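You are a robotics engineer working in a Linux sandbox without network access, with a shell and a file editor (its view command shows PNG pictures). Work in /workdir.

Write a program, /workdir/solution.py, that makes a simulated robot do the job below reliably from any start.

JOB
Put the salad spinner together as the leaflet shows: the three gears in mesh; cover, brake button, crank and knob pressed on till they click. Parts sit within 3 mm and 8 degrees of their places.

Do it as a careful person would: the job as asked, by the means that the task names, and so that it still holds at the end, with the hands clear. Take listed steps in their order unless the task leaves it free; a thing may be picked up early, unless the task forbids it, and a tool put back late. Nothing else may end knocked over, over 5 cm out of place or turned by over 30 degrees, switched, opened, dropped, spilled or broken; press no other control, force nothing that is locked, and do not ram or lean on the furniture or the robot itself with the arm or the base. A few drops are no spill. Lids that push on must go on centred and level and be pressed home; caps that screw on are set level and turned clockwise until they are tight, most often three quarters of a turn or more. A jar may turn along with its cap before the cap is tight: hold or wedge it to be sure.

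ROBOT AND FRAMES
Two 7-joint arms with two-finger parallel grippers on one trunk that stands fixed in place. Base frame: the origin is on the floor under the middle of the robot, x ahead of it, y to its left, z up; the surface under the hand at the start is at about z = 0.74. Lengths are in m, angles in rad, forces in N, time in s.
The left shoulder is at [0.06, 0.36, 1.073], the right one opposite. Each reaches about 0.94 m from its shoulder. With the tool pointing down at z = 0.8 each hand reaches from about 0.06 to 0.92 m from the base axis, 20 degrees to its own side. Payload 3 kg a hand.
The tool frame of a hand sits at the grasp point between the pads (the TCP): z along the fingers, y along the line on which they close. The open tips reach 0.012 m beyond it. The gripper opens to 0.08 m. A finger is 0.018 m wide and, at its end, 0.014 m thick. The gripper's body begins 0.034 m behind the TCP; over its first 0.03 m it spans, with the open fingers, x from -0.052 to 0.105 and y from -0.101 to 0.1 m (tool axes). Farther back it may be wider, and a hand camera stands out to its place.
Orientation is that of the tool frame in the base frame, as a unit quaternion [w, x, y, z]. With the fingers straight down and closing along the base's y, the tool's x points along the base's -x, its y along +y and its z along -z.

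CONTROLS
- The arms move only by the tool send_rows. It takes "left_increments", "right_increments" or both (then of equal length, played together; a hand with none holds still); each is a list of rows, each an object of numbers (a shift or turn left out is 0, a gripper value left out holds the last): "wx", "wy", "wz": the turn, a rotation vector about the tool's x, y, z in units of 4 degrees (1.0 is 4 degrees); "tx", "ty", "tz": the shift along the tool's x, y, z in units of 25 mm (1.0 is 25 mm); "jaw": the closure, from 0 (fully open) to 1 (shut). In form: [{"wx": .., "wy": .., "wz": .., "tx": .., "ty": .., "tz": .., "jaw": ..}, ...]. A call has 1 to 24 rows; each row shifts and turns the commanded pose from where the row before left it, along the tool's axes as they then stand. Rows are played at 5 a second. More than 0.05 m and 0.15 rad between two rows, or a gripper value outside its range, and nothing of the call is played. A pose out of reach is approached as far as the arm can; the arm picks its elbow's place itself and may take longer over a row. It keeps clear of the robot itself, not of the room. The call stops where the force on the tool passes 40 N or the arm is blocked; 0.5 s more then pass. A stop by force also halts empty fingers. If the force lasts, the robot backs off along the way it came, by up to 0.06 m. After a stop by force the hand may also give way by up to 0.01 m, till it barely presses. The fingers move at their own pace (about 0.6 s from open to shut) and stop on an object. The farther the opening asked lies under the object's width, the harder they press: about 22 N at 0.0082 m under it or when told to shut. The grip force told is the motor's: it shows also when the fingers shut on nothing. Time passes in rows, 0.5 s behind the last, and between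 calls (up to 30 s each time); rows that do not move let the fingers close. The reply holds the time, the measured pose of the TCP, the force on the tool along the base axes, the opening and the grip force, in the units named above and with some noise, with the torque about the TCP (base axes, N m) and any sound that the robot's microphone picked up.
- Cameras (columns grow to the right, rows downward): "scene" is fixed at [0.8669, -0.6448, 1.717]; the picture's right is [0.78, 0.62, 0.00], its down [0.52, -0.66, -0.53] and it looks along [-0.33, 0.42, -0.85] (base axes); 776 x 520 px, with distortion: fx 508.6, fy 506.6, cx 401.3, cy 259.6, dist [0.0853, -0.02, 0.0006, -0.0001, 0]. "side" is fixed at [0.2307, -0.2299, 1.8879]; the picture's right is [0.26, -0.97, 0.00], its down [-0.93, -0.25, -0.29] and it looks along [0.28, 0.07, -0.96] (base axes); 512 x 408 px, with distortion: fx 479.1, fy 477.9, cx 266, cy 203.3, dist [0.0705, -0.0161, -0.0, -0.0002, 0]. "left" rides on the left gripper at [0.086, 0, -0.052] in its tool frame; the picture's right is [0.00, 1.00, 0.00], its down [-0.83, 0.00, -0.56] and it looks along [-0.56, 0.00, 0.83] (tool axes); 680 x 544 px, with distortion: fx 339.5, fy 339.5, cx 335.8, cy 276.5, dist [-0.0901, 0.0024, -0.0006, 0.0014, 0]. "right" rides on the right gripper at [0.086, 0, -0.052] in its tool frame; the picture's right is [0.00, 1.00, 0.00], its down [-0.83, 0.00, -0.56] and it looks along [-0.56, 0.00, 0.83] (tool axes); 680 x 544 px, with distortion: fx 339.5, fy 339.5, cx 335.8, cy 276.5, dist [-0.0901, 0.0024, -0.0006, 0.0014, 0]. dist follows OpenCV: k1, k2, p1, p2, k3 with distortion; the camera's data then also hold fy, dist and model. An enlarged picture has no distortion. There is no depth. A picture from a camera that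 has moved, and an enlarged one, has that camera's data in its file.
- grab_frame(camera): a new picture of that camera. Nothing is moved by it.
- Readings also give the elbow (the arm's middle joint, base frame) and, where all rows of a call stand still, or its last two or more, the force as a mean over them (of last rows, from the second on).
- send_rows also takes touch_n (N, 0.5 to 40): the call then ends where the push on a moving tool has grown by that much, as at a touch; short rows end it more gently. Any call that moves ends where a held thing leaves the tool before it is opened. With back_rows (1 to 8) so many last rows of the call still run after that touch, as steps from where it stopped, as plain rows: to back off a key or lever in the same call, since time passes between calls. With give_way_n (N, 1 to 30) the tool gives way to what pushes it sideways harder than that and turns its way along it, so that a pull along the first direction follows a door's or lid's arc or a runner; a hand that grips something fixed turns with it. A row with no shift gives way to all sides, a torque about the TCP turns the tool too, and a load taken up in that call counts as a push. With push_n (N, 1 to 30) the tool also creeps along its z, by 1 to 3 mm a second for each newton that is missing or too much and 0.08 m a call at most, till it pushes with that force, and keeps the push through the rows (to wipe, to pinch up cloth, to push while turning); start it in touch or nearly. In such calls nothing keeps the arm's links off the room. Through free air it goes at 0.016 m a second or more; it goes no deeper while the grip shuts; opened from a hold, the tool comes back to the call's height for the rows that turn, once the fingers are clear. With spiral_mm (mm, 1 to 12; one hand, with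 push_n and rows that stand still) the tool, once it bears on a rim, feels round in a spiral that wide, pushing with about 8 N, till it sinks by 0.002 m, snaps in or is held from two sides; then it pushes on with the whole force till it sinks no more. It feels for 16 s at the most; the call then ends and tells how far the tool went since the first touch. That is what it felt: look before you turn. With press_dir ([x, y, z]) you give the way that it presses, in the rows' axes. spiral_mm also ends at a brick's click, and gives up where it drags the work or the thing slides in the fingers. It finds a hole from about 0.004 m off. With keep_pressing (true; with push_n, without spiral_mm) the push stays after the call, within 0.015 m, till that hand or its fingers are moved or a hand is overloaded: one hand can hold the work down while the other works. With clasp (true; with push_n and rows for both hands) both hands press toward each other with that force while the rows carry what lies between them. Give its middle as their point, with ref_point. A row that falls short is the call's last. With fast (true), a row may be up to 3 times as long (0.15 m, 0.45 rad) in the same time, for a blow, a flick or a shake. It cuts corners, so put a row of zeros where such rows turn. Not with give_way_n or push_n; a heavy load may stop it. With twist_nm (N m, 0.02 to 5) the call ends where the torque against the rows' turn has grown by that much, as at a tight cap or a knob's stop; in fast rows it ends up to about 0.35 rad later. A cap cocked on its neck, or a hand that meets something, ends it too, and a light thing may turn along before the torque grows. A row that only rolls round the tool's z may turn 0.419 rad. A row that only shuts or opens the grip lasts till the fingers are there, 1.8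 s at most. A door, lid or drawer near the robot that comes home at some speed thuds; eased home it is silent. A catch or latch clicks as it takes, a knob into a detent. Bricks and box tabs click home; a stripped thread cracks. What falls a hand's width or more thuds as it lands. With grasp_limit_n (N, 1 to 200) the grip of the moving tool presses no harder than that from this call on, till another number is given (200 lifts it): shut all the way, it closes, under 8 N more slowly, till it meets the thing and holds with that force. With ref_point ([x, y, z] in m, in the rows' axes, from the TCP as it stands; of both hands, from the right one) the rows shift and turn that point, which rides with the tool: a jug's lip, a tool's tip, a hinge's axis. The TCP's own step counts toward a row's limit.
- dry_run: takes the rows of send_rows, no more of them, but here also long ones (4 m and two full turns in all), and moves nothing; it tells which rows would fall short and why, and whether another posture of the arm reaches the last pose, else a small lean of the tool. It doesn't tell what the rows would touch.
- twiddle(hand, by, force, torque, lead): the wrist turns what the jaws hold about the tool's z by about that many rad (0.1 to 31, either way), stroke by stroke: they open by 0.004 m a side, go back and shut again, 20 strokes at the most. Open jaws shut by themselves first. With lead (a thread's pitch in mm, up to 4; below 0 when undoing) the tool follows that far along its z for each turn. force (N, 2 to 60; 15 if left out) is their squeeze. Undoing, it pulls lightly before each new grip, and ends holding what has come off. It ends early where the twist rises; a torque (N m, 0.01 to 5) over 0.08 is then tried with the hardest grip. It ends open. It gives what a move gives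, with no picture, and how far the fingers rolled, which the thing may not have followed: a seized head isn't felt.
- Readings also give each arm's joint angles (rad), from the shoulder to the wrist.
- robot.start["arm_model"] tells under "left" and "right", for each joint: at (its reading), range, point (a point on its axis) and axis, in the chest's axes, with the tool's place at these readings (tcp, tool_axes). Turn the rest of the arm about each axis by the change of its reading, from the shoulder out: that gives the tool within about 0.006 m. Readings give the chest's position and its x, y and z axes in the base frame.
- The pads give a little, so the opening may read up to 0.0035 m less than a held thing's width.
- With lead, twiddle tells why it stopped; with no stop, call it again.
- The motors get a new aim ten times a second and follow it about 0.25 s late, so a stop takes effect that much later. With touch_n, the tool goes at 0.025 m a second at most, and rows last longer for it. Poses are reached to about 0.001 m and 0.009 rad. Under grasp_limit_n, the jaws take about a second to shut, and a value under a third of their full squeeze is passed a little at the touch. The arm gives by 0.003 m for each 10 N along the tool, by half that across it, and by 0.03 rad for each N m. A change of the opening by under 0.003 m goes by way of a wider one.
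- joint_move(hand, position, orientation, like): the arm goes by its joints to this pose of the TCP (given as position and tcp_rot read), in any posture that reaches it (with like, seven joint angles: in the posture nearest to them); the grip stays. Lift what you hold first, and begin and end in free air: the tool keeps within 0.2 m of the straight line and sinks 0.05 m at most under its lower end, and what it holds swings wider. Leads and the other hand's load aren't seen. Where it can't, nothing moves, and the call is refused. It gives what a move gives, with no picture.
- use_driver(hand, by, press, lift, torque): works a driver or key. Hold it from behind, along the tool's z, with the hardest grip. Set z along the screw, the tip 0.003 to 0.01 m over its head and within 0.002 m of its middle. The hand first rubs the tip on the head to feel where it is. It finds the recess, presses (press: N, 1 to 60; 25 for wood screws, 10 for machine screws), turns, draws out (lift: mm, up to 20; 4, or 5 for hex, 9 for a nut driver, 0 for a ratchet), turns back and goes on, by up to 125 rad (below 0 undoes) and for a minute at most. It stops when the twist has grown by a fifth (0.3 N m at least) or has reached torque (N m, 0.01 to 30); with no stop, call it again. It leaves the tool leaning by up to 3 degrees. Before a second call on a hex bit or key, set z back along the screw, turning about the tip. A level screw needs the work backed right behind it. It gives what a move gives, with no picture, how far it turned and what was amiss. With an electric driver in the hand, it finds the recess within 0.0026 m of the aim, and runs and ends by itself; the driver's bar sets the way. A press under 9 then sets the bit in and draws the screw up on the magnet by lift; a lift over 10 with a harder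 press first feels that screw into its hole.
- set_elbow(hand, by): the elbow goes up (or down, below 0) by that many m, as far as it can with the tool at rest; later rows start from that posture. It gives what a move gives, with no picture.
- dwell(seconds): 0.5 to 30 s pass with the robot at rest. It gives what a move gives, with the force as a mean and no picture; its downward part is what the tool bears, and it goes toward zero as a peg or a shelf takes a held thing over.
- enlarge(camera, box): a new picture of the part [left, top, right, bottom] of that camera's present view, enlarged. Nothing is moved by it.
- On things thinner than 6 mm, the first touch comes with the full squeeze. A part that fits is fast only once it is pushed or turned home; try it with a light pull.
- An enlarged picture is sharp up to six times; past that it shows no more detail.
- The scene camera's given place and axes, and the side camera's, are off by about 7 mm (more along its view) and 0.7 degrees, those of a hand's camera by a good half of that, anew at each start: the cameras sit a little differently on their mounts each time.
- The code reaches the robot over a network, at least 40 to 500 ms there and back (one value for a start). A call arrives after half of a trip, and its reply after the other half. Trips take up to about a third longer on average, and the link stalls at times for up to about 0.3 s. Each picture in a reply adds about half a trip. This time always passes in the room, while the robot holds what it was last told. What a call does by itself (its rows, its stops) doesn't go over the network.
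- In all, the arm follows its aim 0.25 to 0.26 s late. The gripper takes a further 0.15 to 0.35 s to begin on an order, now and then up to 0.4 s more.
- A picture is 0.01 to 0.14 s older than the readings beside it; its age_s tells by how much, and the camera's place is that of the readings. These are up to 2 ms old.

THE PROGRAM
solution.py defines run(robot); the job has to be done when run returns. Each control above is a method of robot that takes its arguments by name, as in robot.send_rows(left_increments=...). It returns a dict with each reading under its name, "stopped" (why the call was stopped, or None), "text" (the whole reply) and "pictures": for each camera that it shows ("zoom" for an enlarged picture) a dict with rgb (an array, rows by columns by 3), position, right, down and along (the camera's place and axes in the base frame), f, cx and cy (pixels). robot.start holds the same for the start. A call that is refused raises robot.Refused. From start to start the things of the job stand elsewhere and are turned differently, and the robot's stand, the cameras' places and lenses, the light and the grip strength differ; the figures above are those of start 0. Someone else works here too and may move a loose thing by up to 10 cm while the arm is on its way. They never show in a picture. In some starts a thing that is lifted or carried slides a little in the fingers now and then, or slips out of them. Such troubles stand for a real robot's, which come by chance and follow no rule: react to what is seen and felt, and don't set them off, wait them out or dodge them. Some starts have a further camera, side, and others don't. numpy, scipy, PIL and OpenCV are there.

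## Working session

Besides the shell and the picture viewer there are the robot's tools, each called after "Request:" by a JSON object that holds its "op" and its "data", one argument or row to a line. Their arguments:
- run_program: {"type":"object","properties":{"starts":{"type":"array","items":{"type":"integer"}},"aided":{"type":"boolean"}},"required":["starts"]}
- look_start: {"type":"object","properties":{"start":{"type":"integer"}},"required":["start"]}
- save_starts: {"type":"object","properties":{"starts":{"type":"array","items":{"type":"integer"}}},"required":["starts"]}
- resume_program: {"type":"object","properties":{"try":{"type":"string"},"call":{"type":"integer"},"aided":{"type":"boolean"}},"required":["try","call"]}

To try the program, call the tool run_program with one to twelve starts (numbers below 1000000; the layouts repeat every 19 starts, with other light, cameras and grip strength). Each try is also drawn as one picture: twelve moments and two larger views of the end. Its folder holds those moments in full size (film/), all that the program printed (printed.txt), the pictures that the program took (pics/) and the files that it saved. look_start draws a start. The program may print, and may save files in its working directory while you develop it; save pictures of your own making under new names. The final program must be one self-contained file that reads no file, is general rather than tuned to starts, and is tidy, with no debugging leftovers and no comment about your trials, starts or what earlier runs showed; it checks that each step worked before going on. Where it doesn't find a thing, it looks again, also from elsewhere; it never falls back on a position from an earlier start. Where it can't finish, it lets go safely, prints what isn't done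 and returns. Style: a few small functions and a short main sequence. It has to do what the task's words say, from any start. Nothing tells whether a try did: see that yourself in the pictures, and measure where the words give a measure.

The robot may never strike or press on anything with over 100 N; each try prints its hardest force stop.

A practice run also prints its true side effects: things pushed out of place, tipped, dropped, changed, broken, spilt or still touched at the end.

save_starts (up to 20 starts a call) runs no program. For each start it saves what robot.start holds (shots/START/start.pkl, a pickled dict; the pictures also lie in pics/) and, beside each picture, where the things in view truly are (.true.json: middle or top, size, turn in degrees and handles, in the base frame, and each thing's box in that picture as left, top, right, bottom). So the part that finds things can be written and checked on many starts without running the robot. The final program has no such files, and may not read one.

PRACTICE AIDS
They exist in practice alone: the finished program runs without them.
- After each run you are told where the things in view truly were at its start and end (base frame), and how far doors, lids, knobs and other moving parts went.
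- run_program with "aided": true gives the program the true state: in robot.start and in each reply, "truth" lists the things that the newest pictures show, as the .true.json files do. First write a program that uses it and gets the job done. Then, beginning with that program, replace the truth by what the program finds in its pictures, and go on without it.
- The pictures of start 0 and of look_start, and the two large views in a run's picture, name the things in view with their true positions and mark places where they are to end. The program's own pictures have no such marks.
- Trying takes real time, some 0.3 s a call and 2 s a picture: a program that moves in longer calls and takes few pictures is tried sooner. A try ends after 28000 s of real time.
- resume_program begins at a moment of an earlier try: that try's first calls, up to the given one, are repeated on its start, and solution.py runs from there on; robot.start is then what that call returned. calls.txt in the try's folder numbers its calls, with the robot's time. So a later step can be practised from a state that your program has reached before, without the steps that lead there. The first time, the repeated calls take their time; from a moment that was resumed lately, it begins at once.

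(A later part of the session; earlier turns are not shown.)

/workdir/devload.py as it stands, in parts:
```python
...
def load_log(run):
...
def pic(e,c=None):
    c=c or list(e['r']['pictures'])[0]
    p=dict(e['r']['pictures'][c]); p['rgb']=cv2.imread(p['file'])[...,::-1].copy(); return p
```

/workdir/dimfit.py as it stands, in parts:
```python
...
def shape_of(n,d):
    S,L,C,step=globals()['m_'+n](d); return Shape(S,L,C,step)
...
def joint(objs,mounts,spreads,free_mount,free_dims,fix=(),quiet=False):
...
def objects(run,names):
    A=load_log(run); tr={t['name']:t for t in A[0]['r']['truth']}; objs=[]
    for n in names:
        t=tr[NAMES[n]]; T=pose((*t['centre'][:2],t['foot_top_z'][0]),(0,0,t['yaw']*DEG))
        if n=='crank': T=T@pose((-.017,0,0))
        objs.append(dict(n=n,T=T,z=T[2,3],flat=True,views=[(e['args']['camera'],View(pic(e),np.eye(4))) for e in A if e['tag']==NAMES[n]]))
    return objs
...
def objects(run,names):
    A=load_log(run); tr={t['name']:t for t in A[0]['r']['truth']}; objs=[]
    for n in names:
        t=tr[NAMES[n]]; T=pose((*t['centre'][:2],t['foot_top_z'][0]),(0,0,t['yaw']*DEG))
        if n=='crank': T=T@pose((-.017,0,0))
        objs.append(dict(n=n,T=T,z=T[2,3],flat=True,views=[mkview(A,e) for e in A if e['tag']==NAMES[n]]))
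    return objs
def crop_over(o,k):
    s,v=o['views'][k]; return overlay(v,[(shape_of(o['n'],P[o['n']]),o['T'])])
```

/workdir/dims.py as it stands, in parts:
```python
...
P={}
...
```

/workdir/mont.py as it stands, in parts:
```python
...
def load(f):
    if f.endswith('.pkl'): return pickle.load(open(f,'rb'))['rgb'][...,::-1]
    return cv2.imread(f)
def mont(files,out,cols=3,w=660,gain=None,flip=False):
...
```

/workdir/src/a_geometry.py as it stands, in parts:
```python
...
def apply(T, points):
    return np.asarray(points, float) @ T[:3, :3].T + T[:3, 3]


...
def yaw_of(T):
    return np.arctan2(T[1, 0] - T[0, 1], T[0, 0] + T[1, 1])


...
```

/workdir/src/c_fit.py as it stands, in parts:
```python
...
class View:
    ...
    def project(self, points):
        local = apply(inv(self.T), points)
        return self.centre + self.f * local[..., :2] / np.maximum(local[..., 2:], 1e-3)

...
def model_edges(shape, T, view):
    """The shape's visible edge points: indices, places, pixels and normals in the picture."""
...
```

```bash
cd /workdir; cat dims.py; echo ------; cat dimfit.py; echo ------; cat lib0.py; echo -----; cat devlog.py; echo -----; cat devload.py; echo ----; cat mont.py; echo; cat solution.py
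```

```text
# dev: parametric models for the dimension fit
def tooth_ring(n,d):
    r0,r1,r2,w0,w1,w2,zc,zt=[d[k] for k in 'r0 r1 r2 w0 w1 w2 zc zt'.split()]
    full=[(r0-.3,-w0),(r1,-w1),(r2,-w2),(r2,w2),(r1,w1),(r0-.3,w0)]
    rt=r2-d['back']; e=d['e']
    ridge=[(r0-.3,-e),((r0+rt)/2,-e),(rt,-e),(rt,e),((r0+rt)/2,e),(r0-.3,e)]
    return [loft([ridge,full,full,ridge],(9-zt,9-zc,zc,zt),turn=d['ph']+2*np.pi*k/n) for k in range(n)]
P={}
P['lid']=dict(z0=9,z1=12,rb=11,zb=22,rh=7,ix=16,iy=19,lx=47,ly=0,rp=7.5,zp=22,rq=3.1,zq=29.5,rt=1.6,zt=32,sx=-54,rs=9,zs=19,rsh=5.4,cx0=-17.5,cx1=74,cy=35,cw=4,cz0=16,cz=20,ct=2.5,co=1,R=87)
def m_lid(d):
    g=type('g',(),d)
    S=[lathe([(g.z0,g.R),(g.z1,g.R)],sides=96),lathe([(g.z1,g.rb),(g.zb,g.rb)]),lathe([(g.z1,g.rs),(g.zs,g.rs)],(g.sx,0))]
    for at in ((g.ix,g.iy),(g.lx,g.ly)):
        S+=[lathe([(g.z1,g.rp),(g.zp,g.rp)],at,32),lathe([(g.zp,g.rq),(g.zq,g.rq),(g.zt,g.rt)],at,20)]
    sq=np.array([(-1,-1),(1,-1),(1,1),(-1,1)])
    for x,sx in ((g.cx0,1),(g.cx1,-1)):
        for sy in (1,-1):
            S.append(loft([sq*g.cw,sq*g.cw,sq*g.ct+np.array([sx,-sy])*g.co],(g.z1,g.cz0,g.cz),(x,sy*g.cy)))
    return S,[lathe([(g.zb,g.rh)]),lathe([(g.zs,g.rsh)],(g.sx,0))],[],2.0
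P['disc']=dict(z0=10,z1=13,R=68.5,rh=14.5,zh=16,rs=6.2,zs=35,zs2=36,rs2=5.4,w=3.4,zw=43,wt=2,zt=46)
def m_disc(d):
    g=type('g',(),d)
    return [lathe([(g.z0,g.R),(g.z1,g.R)],sides=96),lathe([(g.z1,g.rh),(g.zh,g.rh)]),lathe([(g.zh,g.rs),(g.zs,g.rs),(g.zs2,g.rs2)],sides=24),lathe([(g.zs2,g.w),(g.zw,g.w),(g.zt,g.wt)],sides=4)],[],[],1.5
P['bowl']=dict(R=84.5,Ri=82,H=88,f0=50,f1=58,zf=2,rp=15,zp0=5,zp=8,rq=4.5,zq=13,rt=2,zt=17)
def m_bowl(d):
    g=type('g',(),d)
    return [lathe([(g.zp0,g.rp),(g.zp,g.rp)]),lathe([(g.zp,g.rq),(g.zq,g.rq),(g.zt,g.rt)],sides=20)],[lathe([(g.H,g.R)],sides=96),lathe([(g.H,g.Ri)],sides=96),lathe([(g.zf,g.f0)],sides=64),lathe([(g.zf,g.f1)],sides=64)],[],2.5
P['basket']=dict(R=73.5,Ri=71,H=66,rp=9.5,zp0=8,zp=58,w=6.3,zw=65,wt=4.5,zt=68)
def m_basket(d):
    g=type('g',(),d)
    return [lathe([(g.zp0,g.rp),(g.zp,g.rp)]),loft([lathe([(0,r)],sides=6)[0,:,:2]/MM for r in (g.w,g.w,g.wt)],(g.zp,g.zw,g.zt),turn=d.get('ph',0))],[lathe([(g.H,g.R)],sides=96),lathe([(g.H,g.Ri)],sides=96)],[],2.0
P['small']=dict(r0=8.2,r1=11,r2=13,w0=1.45,w1=1.3,w2=.5,zc=7,zt=9,back=1.5,e=.15,ph=0,h=3.9,H=9)
def m_small(d): return [lathe([(0,d['r0']),(d['H'],d['r0'])]),*tooth_ring(10,d)],[lathe([(d['H'],d['h'])],sides=4)],[],.8
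P['idler']=dict(r0=10.4,r1=13,r2=15,w0=1.45,w1=1.3,w2=.5,zc=7,zt=9,back=1.5,e=.15,ph=0,h=3.8,H=9)
def m_idler(d): return [lathe([(0,d['r0']),(d['H'],d['r0'])]),*tooth_ring(12,d)],[lathe([(d['H'],d['h'])],sides=24)],[],.8
P['large']=dict(r0=19,r1=21.5,r2=23.6,w0=1.45,w1=1.3,w2=.5,zc=7,zt=9,back=1.5,e=.15,ph=0,H=9,rs=6.2,zs=28,zs2=29,rs2=5.4,w=3.9,zw=37.5,wt=2.4,zT=40)
def m_large(d):
    g=type('g',(),d)
    return [lathe([(0,g.r0),(g.H,g.r0)],sides=60),*tooth_ring(20,d),lathe([(g.H,g.rs),(g.zs,g.rs),(g.zs2,g.rs2)],sides=24),lathe([(g.zs2,g.w),(g.zw,g.w),(g.zT,g.wt)],sides=4)],[],[],1.0
P['cover']=dict(a=52.5,b=41.5,H=28,gx=-12,gy=0,rg=11,zg=37,rg2=10,zt=38,hx=18.5,rh=7)
def m_cover(d):
    g=type('g',(),d)
    return [lathe([(g.H,g.rg),(g.zg,g.rg),(g.zt,g.rg2)],(g.gx,g.gy))],[lathe([(g.H,g.rh)],(g.hx,0),24)],[block(-g.a,g.a,-g.b,g.b,0,g.H)],2.0
P['button']=dict(rs=4.8,z0=8,R=11,z1=20,rt=9,H=22,rs0=3.8,zs=1.5)
def m_button(d):
    g=type('g',(),d)
    return [lathe([(0,g.rs0),(g.zs,g.rs),(g.z0,g.rs)],sides=24),lathe([(g.z0,g.R),(g.z1,g.R),(g.H,g.rt)])],[],[],.8
P['knob']=dict(r0=10,z0=4,R=12,z1=25,rt=9,H=28,zl=18)
def m_knob(d):
    g=type('g',(),d)
    return [lathe([(0,g.r0),(g.z0,g.R),(g.z1,g.R),(g.H,g.rt)])],[],[],.8
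P['crank']=dict(R=11,H=12,h=4.35,L=36,re=9,ze=9,w=7.5,z0=1,z1=8,rp=3.9,zp=24,rt=2.4,zt=26)
def m_crank(d):
    g=type('g',(),d)
    return [lathe([(0,g.R),(g.H,g.R)]),block(0,g.L,-g.w,g.w,g.z0,g.z1),lathe([(0,g.re),(g.ze,g.re)],(g.L,0),32),lathe([(g.ze,g.rp),(g.zp,g.rp),(g.zt,g.rt)],(g.L,0),20)],[lathe([(g.H,g.h)],sides=4)],[],1.0
NAMES={'lid':'spinner lid','disc':'drive disc','bowl':'spinner bowl','basket':'spinner basket','small':'small gear','idler':'idler gear','large':'large gear','cover':'gear cover','button':'brake button','knob':'spinner knob','crank':'spinner crank'}
------
import sys,pickle,os
for f in ('a_geometry','b_shape','c_fit'): exec(open(f'/workdir/src/{f}.py').read())
exec(open('/workdir/dims.py').read())
from devload import *
from mont import mont
np.set_printoptions(precision=2,suppress=True,linewidth=200)
def shape_of(n,d):
    S,L,C,step=globals()['m_'+n](d); return Shape(S,L,C,step)
def pts_of(n,d,sh):
    S,L,C,step=globals()['m_'+n](d)
    e=np.concatenate([edges_of(s) for s in (*S,*C,*L)])[sh.index]
    return e[:,0]+sh.share*(e[:,1]-e[:,0])
def overlay(view,items):
    im=view.rgb[...,::-1].copy(); im=cv2.convertScaleAbs(im,alpha=235/np.percentile(im,99.5))
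    for sh,T in items:
        for u in model_edges(sh,T,view)[2]: cv2.circle(im,tuple(np.rint(u*8).astype(int)),7,(255,0,255),-1,cv2.LINE_AA,3)
    return im
def joint(objs,mounts,spreads,free_mount,free_dims,fix=(),quiet=False):
    # objs: list of dict(n,T,views=[(side,view)]); dims in P
    sides=list(mounts)
    for sp in spreads:
        names=sorted({o['n'] for o in objs}); shapes={n:shape_of(n,P[n]) for n in names}
        keys=[(n,k) for n in names for k in P[n] if free_dims and k not in fix and (n,k) not in fix]
        D={}
        for n,k in keys:
            d=dict(P[n]); h=1e-3 if k=='ph' else .02; d[k]+=h; D[n,k]=(pts_of(n,d,shapes[n])-shapes[n].points)/h
        N=6*len(objs)+6*len(sides)+len(keys); H=np.zeros((N,N)); b=np.zeros(N); res=[]
        for i,o in enumerate(objs):
            sh=shapes[o['n']]; T=o['T']
            for side,v in o['views']:
                v.T=v.told@mounts[side]
                idx,pts,uv,nr=model_edges(sh,T,v)
                s=max(1.2,sp*MM*v.scale(T[:3,3]))
                off,cl=nearest_edges(v,uv,nr,s); w=cl/(1+(off/(.6*s))**2)**2
                G=pixel_motion(v,pts,nr); J=np.zeros((len(pts),N))
                J[:,6*i:6*i+6]=np.c_[G,np.cross(pts-T[:3,3],G)]
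                j=6*len(objs)+6*sides.index(side); Gc=G@v.T[:3,:3]
                if free_mount: J[:,j:j+6]=-np.c_[Gc,np.cross(apply(inv(v.T),pts),Gc)]
                for q,(n,k) in enumerate(keys):
                    if n==o['n']: J[:,6*len(objs)+6*len(sides)+q]=((D[n,k][idx]@T[:3,:3].T)*G).sum(1)
                H+=J.T@(J*w[:,None]); b+=J.T@(w*off); res.append((o['n'],side,round(float(np.median(np.abs(off[cl>.5])))/v.scale(T[:3,3])*1000,3),round(float((cl*(np.abs(off)<1.5)).mean()),2)))
        prior=np.r_[np.tile([1/.003**2]*3+[1/.002**2]*2+[1/.05**2],len(objs)),np.tile([1/.004**2]*3+[1/.01**2]*3,len(sides)),[100 if k=='ph' else 4. for n,k in keys]]
        for i,o in enumerate(objs):
            if o.get('z') is not None: H[6*i+2,6*i+2]+=1e12; b[6*i+2]+=1e12*(o['z']-o['T'][2,3])
            if o.get('flat'):
                t=np.cross(o['T'][:3,2],UP)
                for a in (0,1): H[6*i+3+a,6*i+3+a]+=1e10; b[6*i+3+a]+=1e10*t[a]
        x=np.linalg.solve(H+np.diag(prior),b)
        for i,o in enumerate(objs):
            T=o['T'].copy(); T[:3,:3]=pose(turn=x[6*i+3:6*i+6])[:3,:3]@T[:3,:3]; T[:3,3]+=x[6*i:6*i+3]; o['T']=T
        for k,s in enumerate(sides):
            j=6*len(objs)+6*k; mounts[s]=mounts[s]@pose(x[j:j+3],x[j+3:j+6])
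        for q,(n,k) in enumerate(keys): P[n][k]+=x[6*len(objs)+6*len(sides)+q]
    if not quiet:
        for s in sides: print(s,mounts[s][:3,3]*1000,turn_of(mounts[s])/DEG)
        for o in objs: print(o['n'],o['T'][:3,3]*1000,round(yaw_of(o['T'])/DEG,2),round(tilt_of(o['T'])/DEG,2))
        print([tuple(map(str,r)) for r in res])
    return res
def objects(run,names):
    A=load_log(run); tr={t['name']:t for t in A[0]['r']['truth']}; objs=[]
    for n in names:
        t=tr[NAMES[n]]; T=pose((*t['centre'][:2],t['foot_top_z'][0]),(0,0,t['yaw']*DEG))
        if n=='crank': T=T@pose((-.017,0,0))
        objs.append(dict(n=n,T=T,z=T[2,3],flat=True,views=[(e['args']['camera'],View(pic(e),np.eye(4))) for e in A if e['tag']==NAMES[n]]))
    return objs
NOM=np.eye(4); NOM[:3,:3]=Rotation.from_matrix(np.array([[0,1,0],[-.827,0,-.5622],[-.5622,0,.827]]).T).as_matrix(); NOM[:3,3]=[.086,0,-.052]
def mkview(A,e):
    s=e['args']['camera']; j=e['i']
    while s+'_position' not in A[j]['r']: j-=1
    v=View(pic(e),np.eye(4)); T=v.told@inv(NOM); T[:3,3]=A[j]['r'][s+'_position']; v.told=T@NOM; v.T=v.told; v.tool=T
    return s,v
def objects(run,names):
    A=load_log(run); tr={t['name']:t for t in A[0]['r']['truth']}; objs=[]
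    for n in names:
        t=tr[NAMES[n]]; T=pose((*t['centre'][:2],t['foot_top_z'][0]),(0,0,t['yaw']*DEG))
        if n=='crank': T=T@pose((-.017,0,0))
        objs.append(dict(n=n,T=T,z=T[2,3],flat=True,views=[mkview(A,e) for e in A if e['tag']==NAMES[n]]))
    return objs
def crop_over(o,k):
    s,v=o['views'][k]; return overlay(v,[(shape_of(o['n'],P[o['n']]),o['T'])])
------
import numpy as np, cv2, pickle, time
from scipy.spatial.transform import Rotation as Rot

def qrot(q): return Rot.from_quat([q[1],q[2],q[3],q[0]]).as_matrix()
def rquat(R):
    x,y,z,w=Rot.from_matrix(R).as_quat(); return [float(w),float(x),float(y),float(z)]
def rz(a): return Rot.from_rotvec([0,0,a]).as_matrix()
def ry(a): return Rot.from_rotvec([0,a,0]).as_matrix()
def rx(a): return Rot.from_rotvec([a,0,0]).as_matrix()
DOWN=np.diag([-1.,1,-1])
class Arm:
    def __init__(s,robot,side):
        s.robot=robot; s.side=side; s.take(robot.start)
    def take(s,r):
        s.r=r
        s.p=np.array(r[s.side+'_position']); s.R=qrot(r[s.side+'_tcp_rot'])
        return r
    def rows(s,p0,R0,p1,R1,step=0.045,turn=0.14,jaw=None):
        rv=Rot.from_matrix(R0.T@R1).as_rotvec()
        n=max(1,int(np.ceil(max(np.linalg.norm(p1-p0)/step,np.linalg.norm(rv)/turn))))
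        out=[];R=R0
        for i in range(n):
            t=R.T@(p1-p0)/n/0.025; w=rv/n/np.radians(4)
            row=dict(zip(('tx','ty','tz','wx','wy','wz'),map(float,[*t,*w])))
            if jaw is not None: row['jaw']=jaw
            out.append(row); R=R@Rot.from_rotvec(rv/n).as_matrix()
        return out
    def send(s,rows,**k):
        for i in range(0,len(rows),24):
            r=s.take(s.robot.send_rows(**{s.side+'_increments':rows[i:i+24]},**k))
            if r['stopped']: break
        return r
    def go(s,p,R=None,step=0.045,jaw=None,**k):
        R=s.R if R is None else R
        r=s.send(s.rows(s.p,s.R,np.array(p,float),R,step=step,jaw=jaw),**k)
        print('go',s.side,np.round(p,4),'err',np.round((s.p-p)*1000,1),np.round(np.degrees(Rot.from_matrix(s.R@R.T).as_rotvec()),2),r['stopped'],'t',r['clock'])
        return r
CAMP=np.array([.086,0,-.052]); CAMA=np.array([-.56,0,.83])/np.hypot(.56,.83)
def proj(pic,P):
    d=np.asarray(P,float)-pic['position']
    x=d@pic['right']/(d@pic['along']); y=d@pic['down']/(d@pic['along'])
    if 'dist' in pic:
        k1,k2,p1,p2,k3=pic['dist']; r2=x*x+y*y; g=1+k1*r2+k2*r2**2+k3*r2**3
        x,y=x*g+2*p1*x*y+p2*(r2+2*x*x),y*g+p1*(r2+2*y*y)+2*p2*x*y
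    return np.stack([pic['cx']+pic['f']*x,pic['cy']+pic.get('fy',pic['f'])*y],-1)
def zoom(robot,arm,P,rad,name=None):
    pic=robot.grab_frame(camera=arm.side)['pictures'][arm.side]
    u,v=proj(pic,P); h=rad*pic['f']/((P-pic['position'])@pic['along'])
    h=max(h,45)
    z=robot.enlarge(camera=arm.side,box=[int(max(0,u-h*1.25)),int(max(0,v-h)),int(min(680,u+h*1.25)),int(min(544,v+h))])['pictures']['zoom']
    if name: pickle.dump(z,open(name+'.pkl','wb'))
    return z
-----
class Logged:
    """dev only: keeps all replies"""
    def __init__(s,robot):
        s._r=robot; s.start=robot.start; s.Refused=robot.Refused; s.log=[('start',{},s._strip(robot.start),None)]; s.tag=None
    def _strip(s,r):
        q={k:v for k,v in r.items() if k!='pictures'}
        q['pictures']={c:{k:v for k,v in p.items() if k!='rgb'} for c,p in r.get('pictures',{}).items()}
        return q
    def __getattr__(s,n):
        f=getattr(s._r,n)
        def g(**k):
            r=f(**k); s.log.append((n,k,s._strip(r),s.tag)); return r
        return g
    def save(s):
        import pickle; pickle.dump(s.log,open('log.pkl','wb'))
-----
import pickle,glob,cv2,numpy as np,os
def rundir(run):
    return run if isinstance(run,str) else glob.glob(f'/workdir/runs/{run:03d}_*')[0]
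def load_log(run):
    d=rundir(run)
    log=pickle.load(open(d+'/log.pkl','rb'))
    files=[f for f in sorted(glob.glob(d+'/pics/*.png'),key=lambda f:int(os.path.basename(f).split('_')[0])) if not os.path.basename(f).startswith('000_')]
    need=sum(len(r['pictures']) for n,k,r,t in log[1:])
    files=files[len(files)-need:]
    out=[]
    for i,(n,k,r,tag) in enumerate(log):
        for c,p in r['pictures'].items(): p['file']=f'{d}/pics/000_{c}.png' if i==0 else files.pop(0)
        out.append(dict(i=i,call=n,args=k,r=r,tag=tag))
    return out
def pic(e,c=None):
    c=c or list(e['r']['pictures'])[0]
    p=dict(e['r']['pictures'][c]); p['rgb']=cv2.imread(p['file'])[...,::-1].copy(); return p
----
import cv2,numpy as np,pickle,sys
def load(f):
    if f.endswith('.pkl'): return pickle.load(open(f,'rb'))['rgb'][...,::-1]
    return cv2.imread(f)
def mont(files,out,cols=3,w=660,gain=None,flip=False):
    ims=[]
    for f in files:
        i=load(f) if isinstance(f,str) else f
        if flip: i=i[::-1,::-1]
        i=cv2.resize(i,(w,int(w*0.8)),interpolation=cv2.INTER_AREA)
        g=gain or 235/max(np.percentile(i,99.5),1)
        i=cv2.convertScaleAbs(i,alpha=g)
        if isinstance(f,str): cv2.putText(i,f.split('/')[-1],(4,14),0,0.45,(255,0,255),1)
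        ims.append(i)
    while len(ims)%cols: ims.append(ims[0]*0)
    cv2.imwrite(out,np.vstack([np.hstack(ims[i:i+cols]) for i in range(0,len(ims),cols)]))
if __name__=='__main__':
    mont(sys.argv[4:],sys.argv[1],int(sys.argv[2]),int(sys.argv[3]))

import numpy as np, cv2, pickle, time
from scipy.spatial.transform import Rotation as Rot

def qrot(q): return Rot.from_quat([q[1],q[2],q[3],q[0]]).as_matrix()
def rquat(R):
    x,y,z,w=Rot.from_matrix(R).as_quat(); return [float(w),float(x),float(y),float(z)]
def rz(a): return Rot.from_rotvec([0,0,a]).as_matrix()
def ry(a): return Rot.from_rotvec([0,a,0]).as_matrix()
def rx(a): return Rot.from_rotvec([a,0,0]).as_matrix()
DOWN=np.diag([-1.,1,-1])
class Arm:
    def __init__(s,robot,side):
        s.robot=robot; s.side=side; s.take(robot.start)
    def take(s,r):
        s.r=r
        s.p=np.array(r[s.side+'_position']); s.R=qrot(r[s.side+'_tcp_rot'])
        return r
    def rows(s,p0,R0,p1,R1,step=0.045,turn=0.14,jaw=None):
        rv=Rot.from_matrix(R0.T@R1).as_rotvec()
        n=max(1,int(np.ceil(max(np.linalg.norm(p1-p0)/step,np.linalg.norm(rv)/turn))))
        out=[];R=R0
        for i in range(n):
            t=R.T@(p1-p0)/n/0.025; w=rv/n/np.radians(4)
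            row=dict(zip(('tx','ty','tz','wx','wy','wz'),map(float,[*t,*w])))
            if jaw is not None: row['jaw']=jaw
            out.append(row); R=R@Rot.from_rotvec(rv/n).as_matrix()
        return out
    def send(s,rows,**k):
        for i in range(0,len(rows),24):
            r=s.take(s.robot.send_rows(**{s.side+'_increments':rows[i:i+24]},**k))
            if r['stopped']: break
        return r
    def go(s,p,R=None,step=0.045,jaw=None,**k):
        R=s.R if R is None else R
        r=s.send(s.rows(s.p,s.R,np.array(p,float),R,step=step,jaw=jaw),**k)
        print('go',s.side,np.round(p,4),'err',np.round((s.p-p)*1000,1),np.round(np.degrees(Rot.from_matrix(s.R@R.T).as_rotvec()),2),r['stopped'],'t',r['clock'])
        return r
CAMP=np.array([.086,0,-.052]); CAMA=np.array([-.56,0,.83])/np.hypot(.56,.83)
def proj(pic,P):
    d=np.asarray(P,float)-pic['position']
    x=d@pic['right']/(d@pic['along']); y=d@pic['down']/(d@pic['along'])
    if 'dist' in pic:
        k1,k2,p1,p2,k3=pic['dist']; r2=x*x+y*y; g=1+k1*r2+k2*r2**2+k3*r2**3
        x,y=x*g+2*p1*x*y+p2*(r2+2*x*x),y*g+p1*(r2+2*y*y)+2*p2*x*y
    return np.stack([pic['cx']+pic['f']*x,pic['cy']+pic.get('fy',pic['f'])*y],-1)
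def zoom(robot,arm,P,rad,name=None):
    pic=robot.grab_frame(camera=arm.side)['pictures'][arm.side]
    u,v=proj(pic,P); h=rad*pic['f']/((P-pic['position'])@pic['along'])
    h=max(h,45)
    z=robot.enlarge(camera=arm.side,box=[int(max(0,u-h*1.25)),int(max(0,v-h)),int(min(680,u+h*1.25)),int(min(544,v+h))])['pictures']['zoom']
    if name: pickle.dump(z,open(name+'.pkl','wb'))
    return z
class Logged:
    """dev only: keeps all replies"""
    def __init__(s,robot):
        s._r=robot; s.start=robot.start; s.Refused=robot.Refused; s.log=[('start',{},s._strip(robot.start),None)]; s.tag=None
    def _strip(s,r):
        q={k:v for k,v in r.items() if k!='pictures'}
        q['pictures']={c:{k:v for k,v in p.items() if k!='rgb'} for c,p in r.get('pictures',{}).items()}
        return q
    def __getattr__(s,n):
        f=getattr(s._r,n)
        def g(**k):
            r=f(**k); s.log.append((n,k,s._strip(r),s.tag)); return r
        return g
    def save(s):
        import pickle; pickle.dump(s.log,open('log.pkl','wb'))
def shot(robot,arm,c,rad,tag,yaw,elev,d):
    Rt=rz(np.radians(yaw))@ry(np.radians(elev-56))@DOWN
    p=c-Rt@CAMA*d-Rt@CAMP
    if p[2]<0.86: arm.go([p[0],p[1],0.9],Rt)
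    arm.go(p,Rt); arm.take(robot.dwell(seconds=0.5))
    cam=arm.p+arm.R@CAMP; a=arm.R@CAMA; r=arm.R[:,1]; dn=np.cross(a,r)
    e=c-cam; u=335.8+339.5*(e@r)/(e@a); v=276.5+339.5*(e@dn)/(e@a); h=max(45,rad*339.5/(e@a))
    robot.tag=tag
    robot.enlarge(camera=arm.side,box=[int(u-h*1.25),int(v-h),int(u+h*1.25),int(v+h)])
    robot.tag=None
    if p[2]<0.86: arm.go([p[0],p[1],0.9],Rt)
def run(robot):
    robot=Logged(robot)
    try: main(robot)
    finally: robot.save()
def main(robot):
    T={t['name']:t for t in robot.start['truth']}
    L=Arm(robot,'left'); R=Arm(robot,'right')
    L.go([0.42,0.5,1.1],DOWN); R.go([0.42,-0.5,1.1],DOWN)
    std=lambda y,d=.19:[(0,80,d),(0,50,d),(y,45,d),(y*1.3,22,d+.03)]
    plan=[(L,'drive disc',[(0,85,.24),(0,56,.24),(60,50,.24),(-60,50,.24),(-110,60,.22),(-20,20,.26)]),
      (L,'spinner lid',[(-30,85,.26),(-30,56,.26),(-90,50,.26)]),
      (L,'spinner bowl',[(0,85,.28),(0,56,.28),(-60,50,.28),(30,60,.28)]),
      (L,'spinner basket',[(0,85,.26),(0,50,.26),(-60,45,.26),(-60,20,.28)]),
      (L,'large gear',std(-50)),(L,'idler gear',std(-50)),(L,'small gear',std(-50)),
      (R,'spinner lid',[(0,85,.26),(0,56,.26),(60,50,.26),(-60,50,.26),(110,60,.24),(20,20,.28)]),
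      (R,'drive disc',[(30,85,.24),(30,56,.24),(90,50,.24)]),
      (R,'gear cover',std(50,.22)),(R,'brake button',std(50)),(R,'spinner crank',std(50)),(R,'spinner knob',std(50))]
    last=L
    for arm,n,vs in plan:
        if arm is not last: L.go([0.42,0.5,1.1],DOWN)
        last=arm
        t=T[n]; c=np.array(t['centre']); rad=max(t['size'])*0.62
        arm.go([c[0],c[1],0.97],DOWN)
        for yaw,elev,d in vs: shot(robot,arm,c,rad,n,yaw,elev,d)
        arm.go([arm.p[0],arm.p[1],0.97],DOWN)
```

View /workdir/start0/pics/000_scene.png

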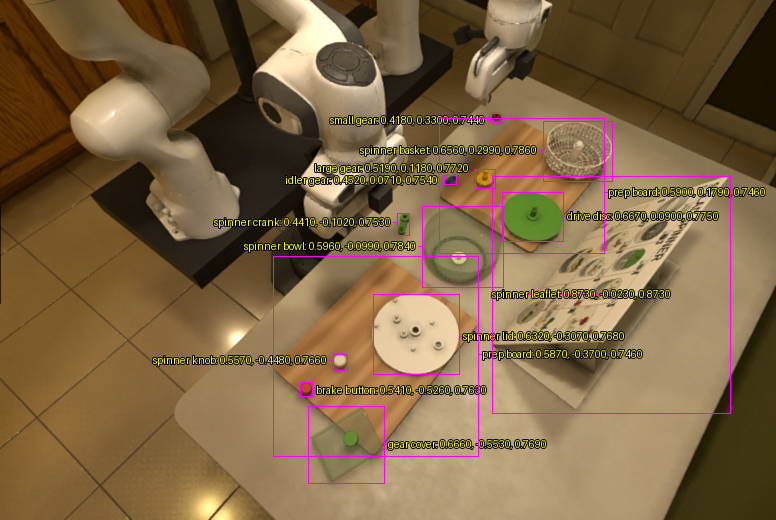

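```bash
cd /workdir; ls runs runs/005*/ | head -30; ls v | head -80; cat summ.py; python3 -c "
import pickle
s=pickle.load(open('shots/3/start.pkl','rb'))
print(s.keys())
import pprint
pprint.pprint(s['arm_model'])
print(s['text'])
"; cat shots/3/pics/000_scene.true.json | head -60
```

```text
runs:
002_start3
003_start3
004_start3
005_start6

runs/005_start6/:
calls.txt
film
film.png
log.pkl
pics
printed.txt
solution.py
a.png
b.png
c.png
d.png
e.png
leaf.png
sc0.png
sc1.png
sc2.png
import json,glob,pickle
for s in range(19):
    th={}
    for f in sorted(glob.glob(f'shots/{s}/pics/*.true.json')):
        for t in json.load(open(f))['things']:
            th[(t['name'],tuple(t['centre']))]=t
    d=pickle.load(open(f'shots/{s}/start.pkl','rb'))
    print('---',s,d['left_position'],d['right_position'],d['chest position'],list(d['pictures']), d['pictures']['scene']['position'])
    for k,t in th.items():
        print('  %-16s'%t['name'],t['centre'],t['size'],t['yaw'],t['tilt'],t['foot_top_z'], {a:b for a,b in t.items() if a not in ('name','centre','size','yaw','tilt','foot_top_z','box')} or '')
dict_keys(['stopped', 'text', 'clock', 'left_position', 'left_tcp_rot', 'left_wrist_force', 'left_ft_torque', 'left_opening', 'left_finger_force', 'left_joint angles', 'left_elbow', 'right_position', 'right_tcp_rot', 'right_wrist_force', 'right_ft_torque', 'right_opening', 'right_finger_force', 'right_joint angles', 'right_elbow', 'chest position', 'chest axes', 'pictures', 'arm_model'])
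{'left': {'at': [0.0925, 0.08744, 0.04416, 2.00154, -0.00436, 1.05278, 0.13823],
          'axis': [[0.0, 0.0, -1.0],
                   [0.0924, 0.9957, 0.0],
                   [-0.087, 0.0081, -0.9962],
                   [0.136, 0.9907, -0.0039],
                   [-0.8604, 0.12, 0.4952],
                   [0.1382, 0.9904, 0.0],
                   [0.0001, 0.0, 1.0]],
          'point': [[0.06, 0.36, 0.0],
                    [0.06, 0.36, 0.0],
                    [0.0875, 0.3574, 0.3148],
                    [0.1689, 0.3462, 0.3076],
                    [0.5398, 0.2949, 0.1891],
                    [0.5398, 0.2949, 0.1891],
                    [0.627, 0.2827, 0.0821]],
          'range': [[-2.86234, 2.86234],
                    [-1.72788, 1.72788],
                    [-2.86234, 2.86234],
                    [0.10472, 3.03687],
                    [-2.86234, 2.86234],
                    [-0.57596, 3.12414],
                    [-3.64774, 2.07694]],
          'slides': [False, False, False, False, False, False, False],
          'tcp': [0.627, 0.2827, -0.0179],
          'tool_axes': [[-1.0, 0.0003, 0.0001],
                        [0.0003, 1.0, 0.0],
                        [-0.0001, 0.0, -1.0]]},
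 'right': {'at': [0.17506,
                  -0.28501,
                  0.1604,
                  2.39285,
                  0.05236,
                  1.03114,
                  0.30264],
           'axis': [[0.0, 0.0, 1.0],
                    [-0.1742, 0.9847, 0.0],
                    [-0.2769, -0.049, 0.9596],
                    [-0.3229, 0.9454, -0.0449],
                    [0.8189, 0.2553, -0.514],
                    [-0.2976, 0.9547, 0.0],
                    [-0.0001, -0.0001, -1.0]],
           'point': [[0.06, -0.36, 0.0],
                     [0.06, -0.36, 0.0],
                     [-0.0275, -0.3755, 0.3032],
                     [0.0472, -0.3489, 0.3262],
                     [0.4008, -0.2341, 0.1995],
                     [0.4008, -0.2341, 0.1995],
                     [0.4848, -0.208, 0.0924]],
           'range': [[-2.86234, 2.86234],
                     [-1.72788, 1.72788],
                     [-2.86234, 2.86234],
                     [0.10472, 3.03687],
                     [-2.86234, 2.86234],
                     [-0.57596, 3.12414],
                     [-3.64774, 2.07694]],
           'slides': [False, False, False, False, False, False, False],
           'tcp': [0.4848, -0.208, -0.0076],
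           'tool_axes': [[-1.0, 0.0004, 0.0001],
                         [0.0004, 1.0, -0.0001],
                         [-0.0001, -0.0001, -1.0]]}}
clock: 0.0
left_position: [0.6271, 0.2825, 1.0551]
left_tcp_rot: [0.0, 0.0, 1.0, 0.0]
left_wrist_force: [-0.2, 0.6, 0.5]
left_ft_torque: [0.01, -0.01, -0.01]
left_opening: 0.0802
left_finger_force: 0.1
left_joint angles: [0.093, 0.087, 0.044, 2.002, -0.005, 1.052, 0.138]
left_elbow: [0.1712, 0.347, 1.3818]
right_position: [0.4849, -0.2082, 1.0655]
right_tcp_rot: [0.0, 0.0, 1.0, 0.0]
right_wrist_force: [-0.1, 0.1, 0.1]
right_ft_torque: [-0.02, 0.01, -0.01]
right_opening: 0.0799
right_finger_force: 0.1
right_joint angles: [0.175, -0.284, 0.161, 2.393, 0.052, 1.031, 0.302]
right_elbow: [0.0472, -0.3502, 1.4013]
chest position: [0.0, 0.0001, 1.073]
chest axes: [[1.0, -0.0004, 0.0], [0.0004, 1.0, 0.0], [0.0, 0.0, 1.0]]
{"time_s": 0.0, "things": [{"name": "spinner bowl", "centre": [0.546, -0.044, 0.784], "size": [0.169, 0.169, 0.088], "yaw": -89.0, "tilt": 0, "foot_top_z": [0.74, 0.828], "box": [386, 181, 475, 264]}, {"name": "spinner basket", "centre": [0.584, 0.362, 0.786], "size": [0.147, 0.147, 0.068], "yaw": -132.0, "tilt": 0, "foot_top_z": [0.752, 0.82], "box": [360, 90, 414, 141]}, {"name": "drive disc", "centre": [0.584, 0.141, 0.775], "size": [0.137, 0.137, 0.046], "yaw": -90.0, "tilt": 0, "foot_top_z": [0.752, 0.798], "box": [388, 159, 446, 197]}, {"name": "spinner lid", "centre": [0.575, -0.237, 0.768], "size": [0.174, 0.174, 0.032], "yaw": -90.0, "tilt": 0, "foot_top_z": [0.752, 0.784], "box": [432, 266, 531, 342]}, {"name": "small gear", "centre": [0.412, 0.449, 0.744], "size": [0.025, 0.026, 0.009], "yaw": -47.0, "tilt": 0, "foot_top_z": [0.74, 0.749], "box": [312, 120, 322, 129]}, {"name": "idler gear", "centre":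 [0.385, 0.397, 0.745], "size": [0.03, 0.03, 0.009], "yaw": 89.0, "tilt": 0, "foot_top_z": [0.74, 0.749], "box": [304, 132, 317, 141]}, {"name": "large gear", "centre": [0.451, 0.133, 0.772], "size": [0.047, 0.047, 0.04], "yaw": -144.0, "tilt": 0, "foot_top_z": [0.752, 0.792], "box": [351, 178, 373, 200]}, {"name": "gear cover", "centre": [0.645, -0.428, 0.771], "size": [0.105, 0.083, 0.038], "yaw": 104.0, "tilt": 0, "foot_top_z": [0.752, 0.79], "box": [526, 338, 620, 422]}, {"name": "brake button", "centre": [0.696, -0.287, 0.751], "size": [0.022, 0.022, 0.022], "yaw": -25.0, "tilt": 0, "foot_top_z": [0.74, 0.762], "box": [549, 302, 563, 316]}, {"name": "spinner crank", "centre": [0.363, -0.033, 0.753], "size": [0.056, 0.022, 0.026], "yaw": 19.0, "tilt": 0, "foot_top_z": [0.74, 0.766], "box": [326, 242, 352, 264]}, {"name": "spinner knob", "centre": [0.518, -0.522, 0.754], "size": [0.024, 0.024, 0.028], "yaw": -57.0, "tilt": 0, "foot_top_z": [0.74, 0.768], "box": [512, 449, 532, 472]}, {"name": "prep board", "centre": [0.534, 0.231, 0.746], "size": [0.336, 0.262, 0.012], "yaw": -90.0, "tilt": 0, "foot_top_z": [0.74, 0.752], "box": [318, 117, 464, 220]}, {"name": "prep board", "centre": [0.533, -0.316, 0.746], "size": [0.336, 0.262, 0.012], "yaw": -90.0, "tilt": 0, "foot_top_z": [0.74, 0.752], "box": [375, 261, 598, 461]}, {"name": "spinner leaflet", "centre": [0.828, -0.062, 0.873], "size": [0.42, 0.193, 0.265], "yaw": -89.0, "tilt": 0, "foot_top_z": [0.74, 1.005], "box": [477, 46, 702, 304]}]}
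```

```bash
cd /workdir; python3 - <<'E'
from devload import *
from mont import mont
A=load_log(5)
seen={}
for e in A:
    if e['tag']: seen.setdefault(e['tag'],[]).append(e)
fs=[]
for k,v in seen.items():
    fs.append(pic(v[1])['rgb'][...,::-1]); 
print(list(seen))
mont(fs,'v/a.png',4,480)
E
python3 summ.py > v/summ.txt; wc v/summ.txt
```

```text
['drive disc', 'spinner lid', 'spinner bowl', 'spinner basket', 'large gear', 'idler gear', 'small gear', 'gear cover', 'brake button', 'spinner crank', 'spinner knob']
  276  3441 24865 v/summ.txt
```

View /workdir/v/a.png

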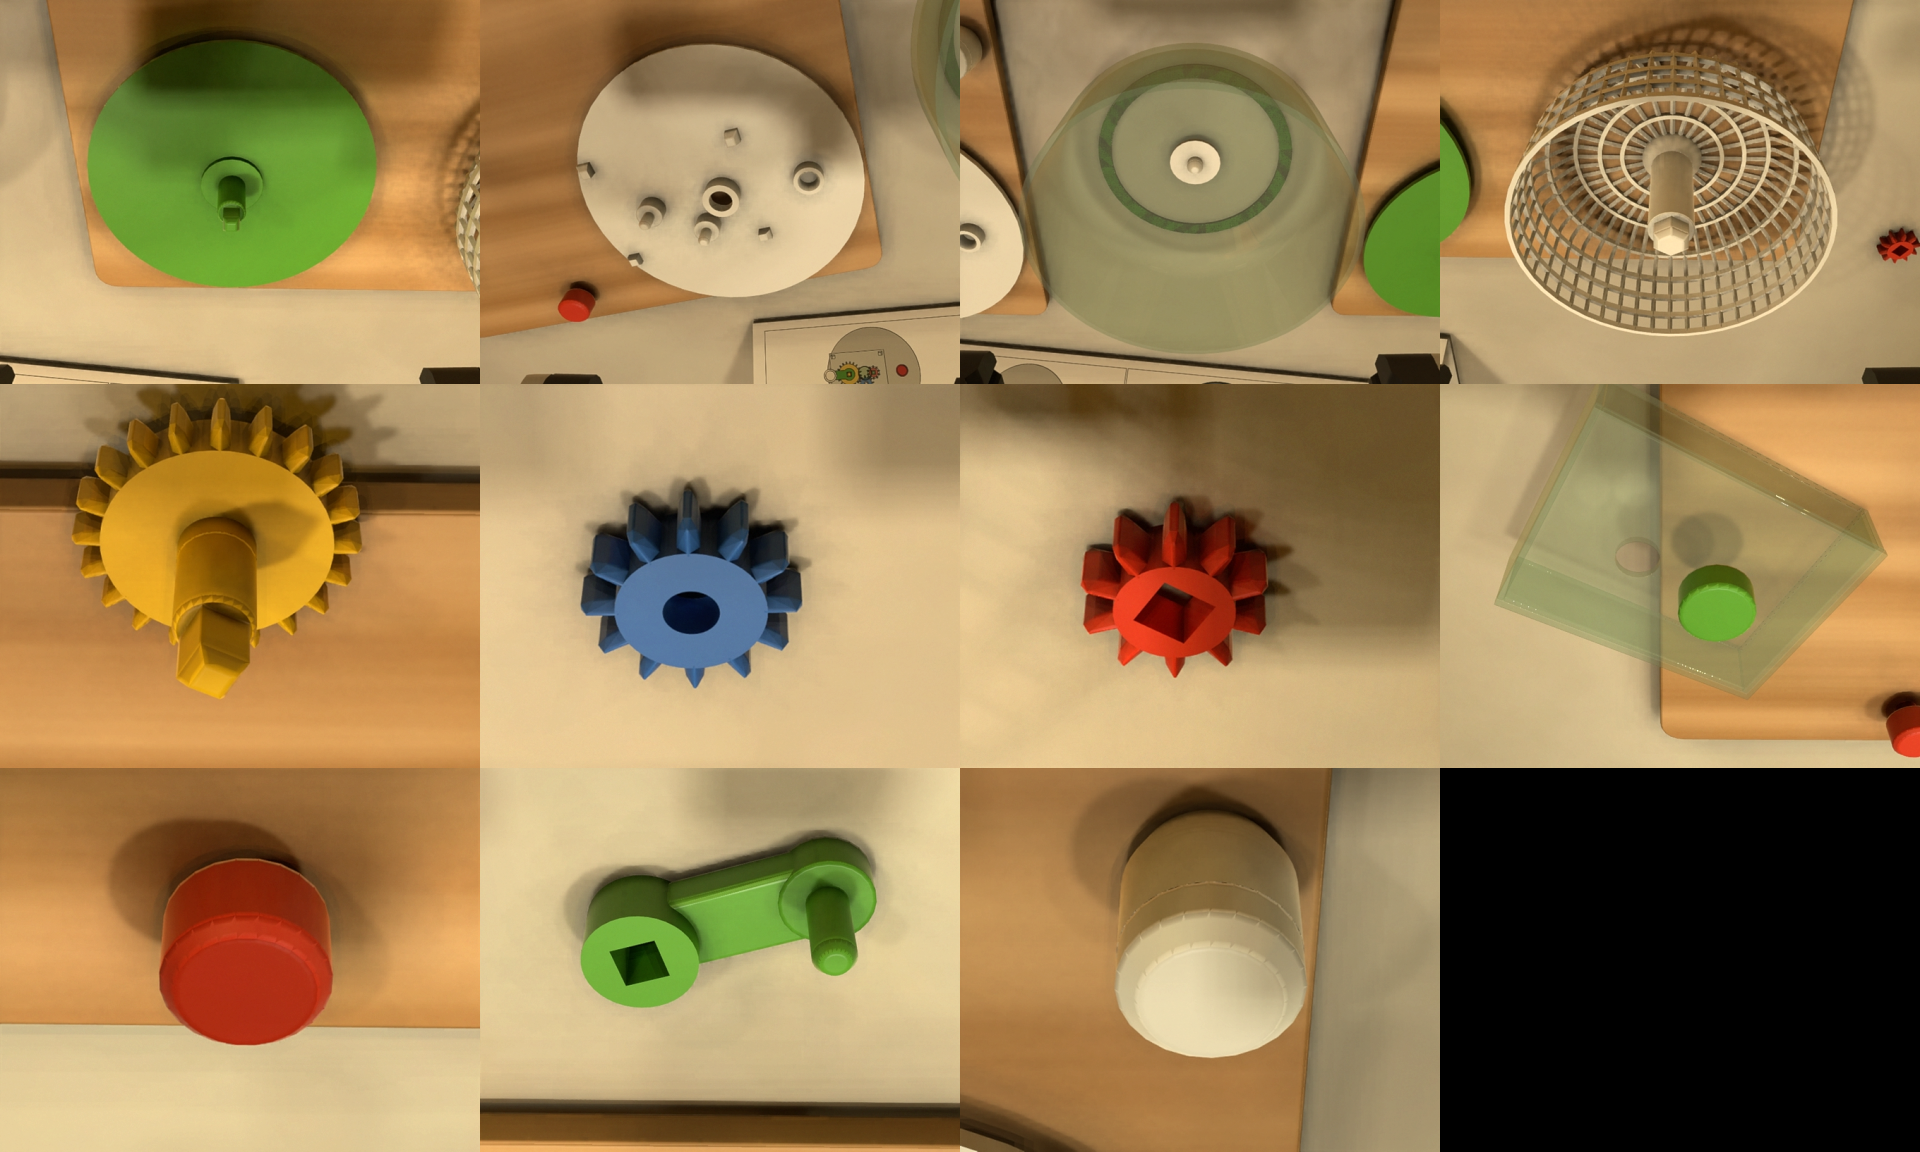

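View /workdir/v/leaf.png

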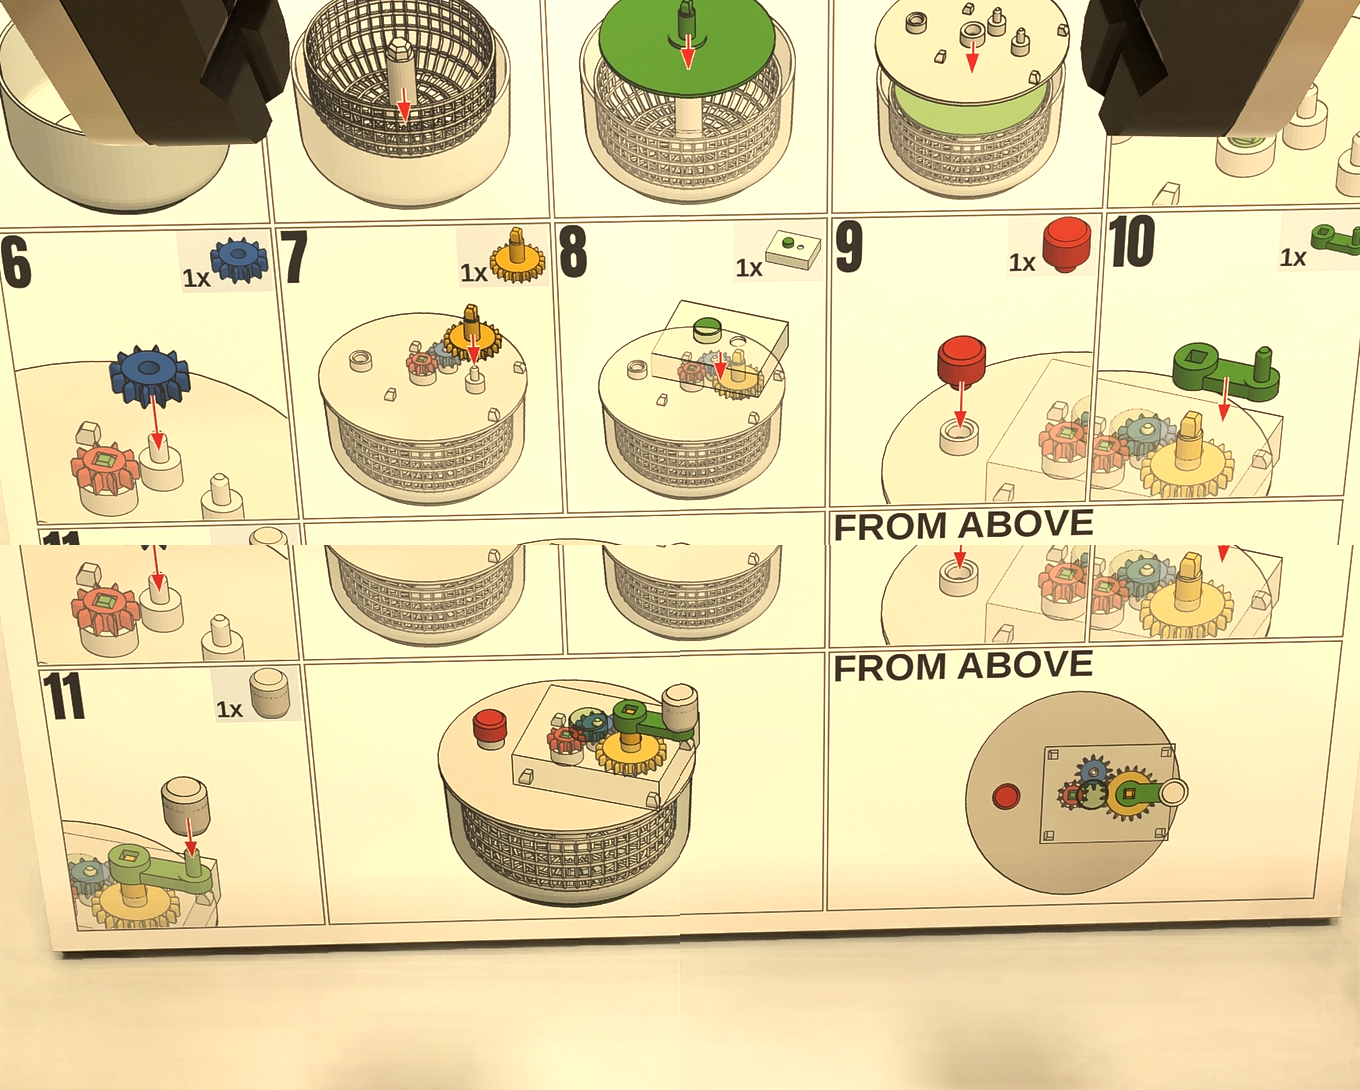

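```bash
cd /workdir; cat > t4.py <<'E'
exec(open('dimfit.py').read())
M=pickle.load(open('M5b.pkl','rb')); print(type(M), M if not isinstance(M,tuple) else [type(m) for m in M])
E
python3 t4.py | head -40; cat t3.py
```

```text
<class 'tuple'> [<class 'dict'>, <class 'dict'>]
exec(open('dimfit.py').read())
M,P0=pickle.load(open('M5b.pkl','rb')); P.update(P0)
P['bowl'].update(f1=60.5,zf=1.5,zp0=5,rq=4.5,zq=13,zt=18.5,rt=1.8); P['basket'].update(w=6.4,zw=65,wt=4.3,zp0=5)
P['cover'].update(zg=37,rg2=11)
objs=objects(5,['bowl','basket'])
o=objs[1]; o['views']=o['views'][:3]; best=[]
for ph in (0,15,30,45):
    P['basket']['ph']=ph*DEG; q=dict(o); r=joint([q],dict(M),[1,.7,.5,.4],False,False,quiet=True); best.append((np.mean([x[3] for x in r]),ph))
print(best); P['basket']['ph']=max(best)[1]*DEG
for o in objs:
    joint([o],dict(M),[1,1,.7],False,False,quiet=True)
    joint([o],dict(M),[.6,.5,.4,.4,.3,.3,.3],False,True,quiet=True)
    print(o['n'],yaw_of(o['T'])/DEG,{k:round(float(v),2) for k,v in P[o['n']].items()})
def crop(o,k,P3,h):
    s,v=o['views'][k]; u=v.project(apply(o['T'],P3)).astype(int); 
    im=v.rgb[u[1]-h:u[1]+h,u[0]-h*5//4:u[0]+h*5//4,::-1]; z=5
    im=cv2.resize(im,None,fx=z,fy=z,interpolation=cv2.INTER_CUBIC)
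    for p in model_edges(shape_of(o['n'],P[o['n']]),o['T'],v)[2]:
        cv2.circle(im,tuple(((p-u+(h*5//4,h)+.5)*z).astype(int)),2,(255,0,255),-1)
    return im
mont([crop(objs[0],2,(0,0,.01),44),crop(objs[1],0,(0,0,.06),50),crop(objs[1],1,(0,0,.06),50),objs[1]['views'][0][1].rgb[...,::-1],crop_over(objs[0],1),crop_over(objs[0],0)],'v/a.png',3,560)
```

```bash
cd /workdir; cat > t4.py <<'E'
exec(open('dimfit.py').read())
M,P0=pickle.load(open('M5b.pkl','rb')); P.update(P0)
P['basket'].update(w=7.8,zw=64.5,wt=5.2,zp0=9,rp=11,zp=57,zt=68,ph=0,R=74,Ri=71.6,H=64)
objs=objects(5,['basket'])
o=objs[0]; 
joint([o],dict(M),[1,1,.7],False,False,quiet=True)
joint([o],dict(M),[.6,.5,.4,.4,.3,.3,.3],False,True,quiet=True,fix=('ph',))
print(o['n'],o['T'][:3,3],yaw_of(o['T'])/DEG,{k:round(float(v),2) for k,v in P[o['n']].items()})
def crop(o,k,P3,h):
    s,v=o['views'][k]; u=v.project(apply(o['T'],P3)).astype(int); 
    im=v.rgb[u[1]-h:u[1]+h,u[0]-h*5//4:u[0]+h*5//4,::-1]; z=5
    im=cv2.resize(im,None,fx=z,fy=z,interpolation=cv2.INTER_CUBIC)
    for p in model_edges(shape_of(o['n'],P[o['n']]),o['T'],v)[2]:
        cv2.circle(im,tuple(((p-u+(h*5//4,h)+.5)*z).astype(int)),2,(255,0,255),-1)
    return im
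mont([crop(o,0,(0,0,.06),50),crop(o,1,(0,0,.06),50),crop(o,2,(0,0,.06),50),crop_over(o,0),crop_over(o,1),crop_over(o,3)],'v/a.png',3,640)
E
python3 t4.py
```

```text
basket [0.68 0.32 0.75] -91.62947651296992 {'R': 74.06, 'Ri': 71.62, 'H': 64.07, 'rp': 10.89, 'zp0': 9.08, 'zp': 57.52, 'w': 7.97, 'zw': 64.25, 'wt': 5.9, 'zt': 67.75, 'ph': 0.0}
```

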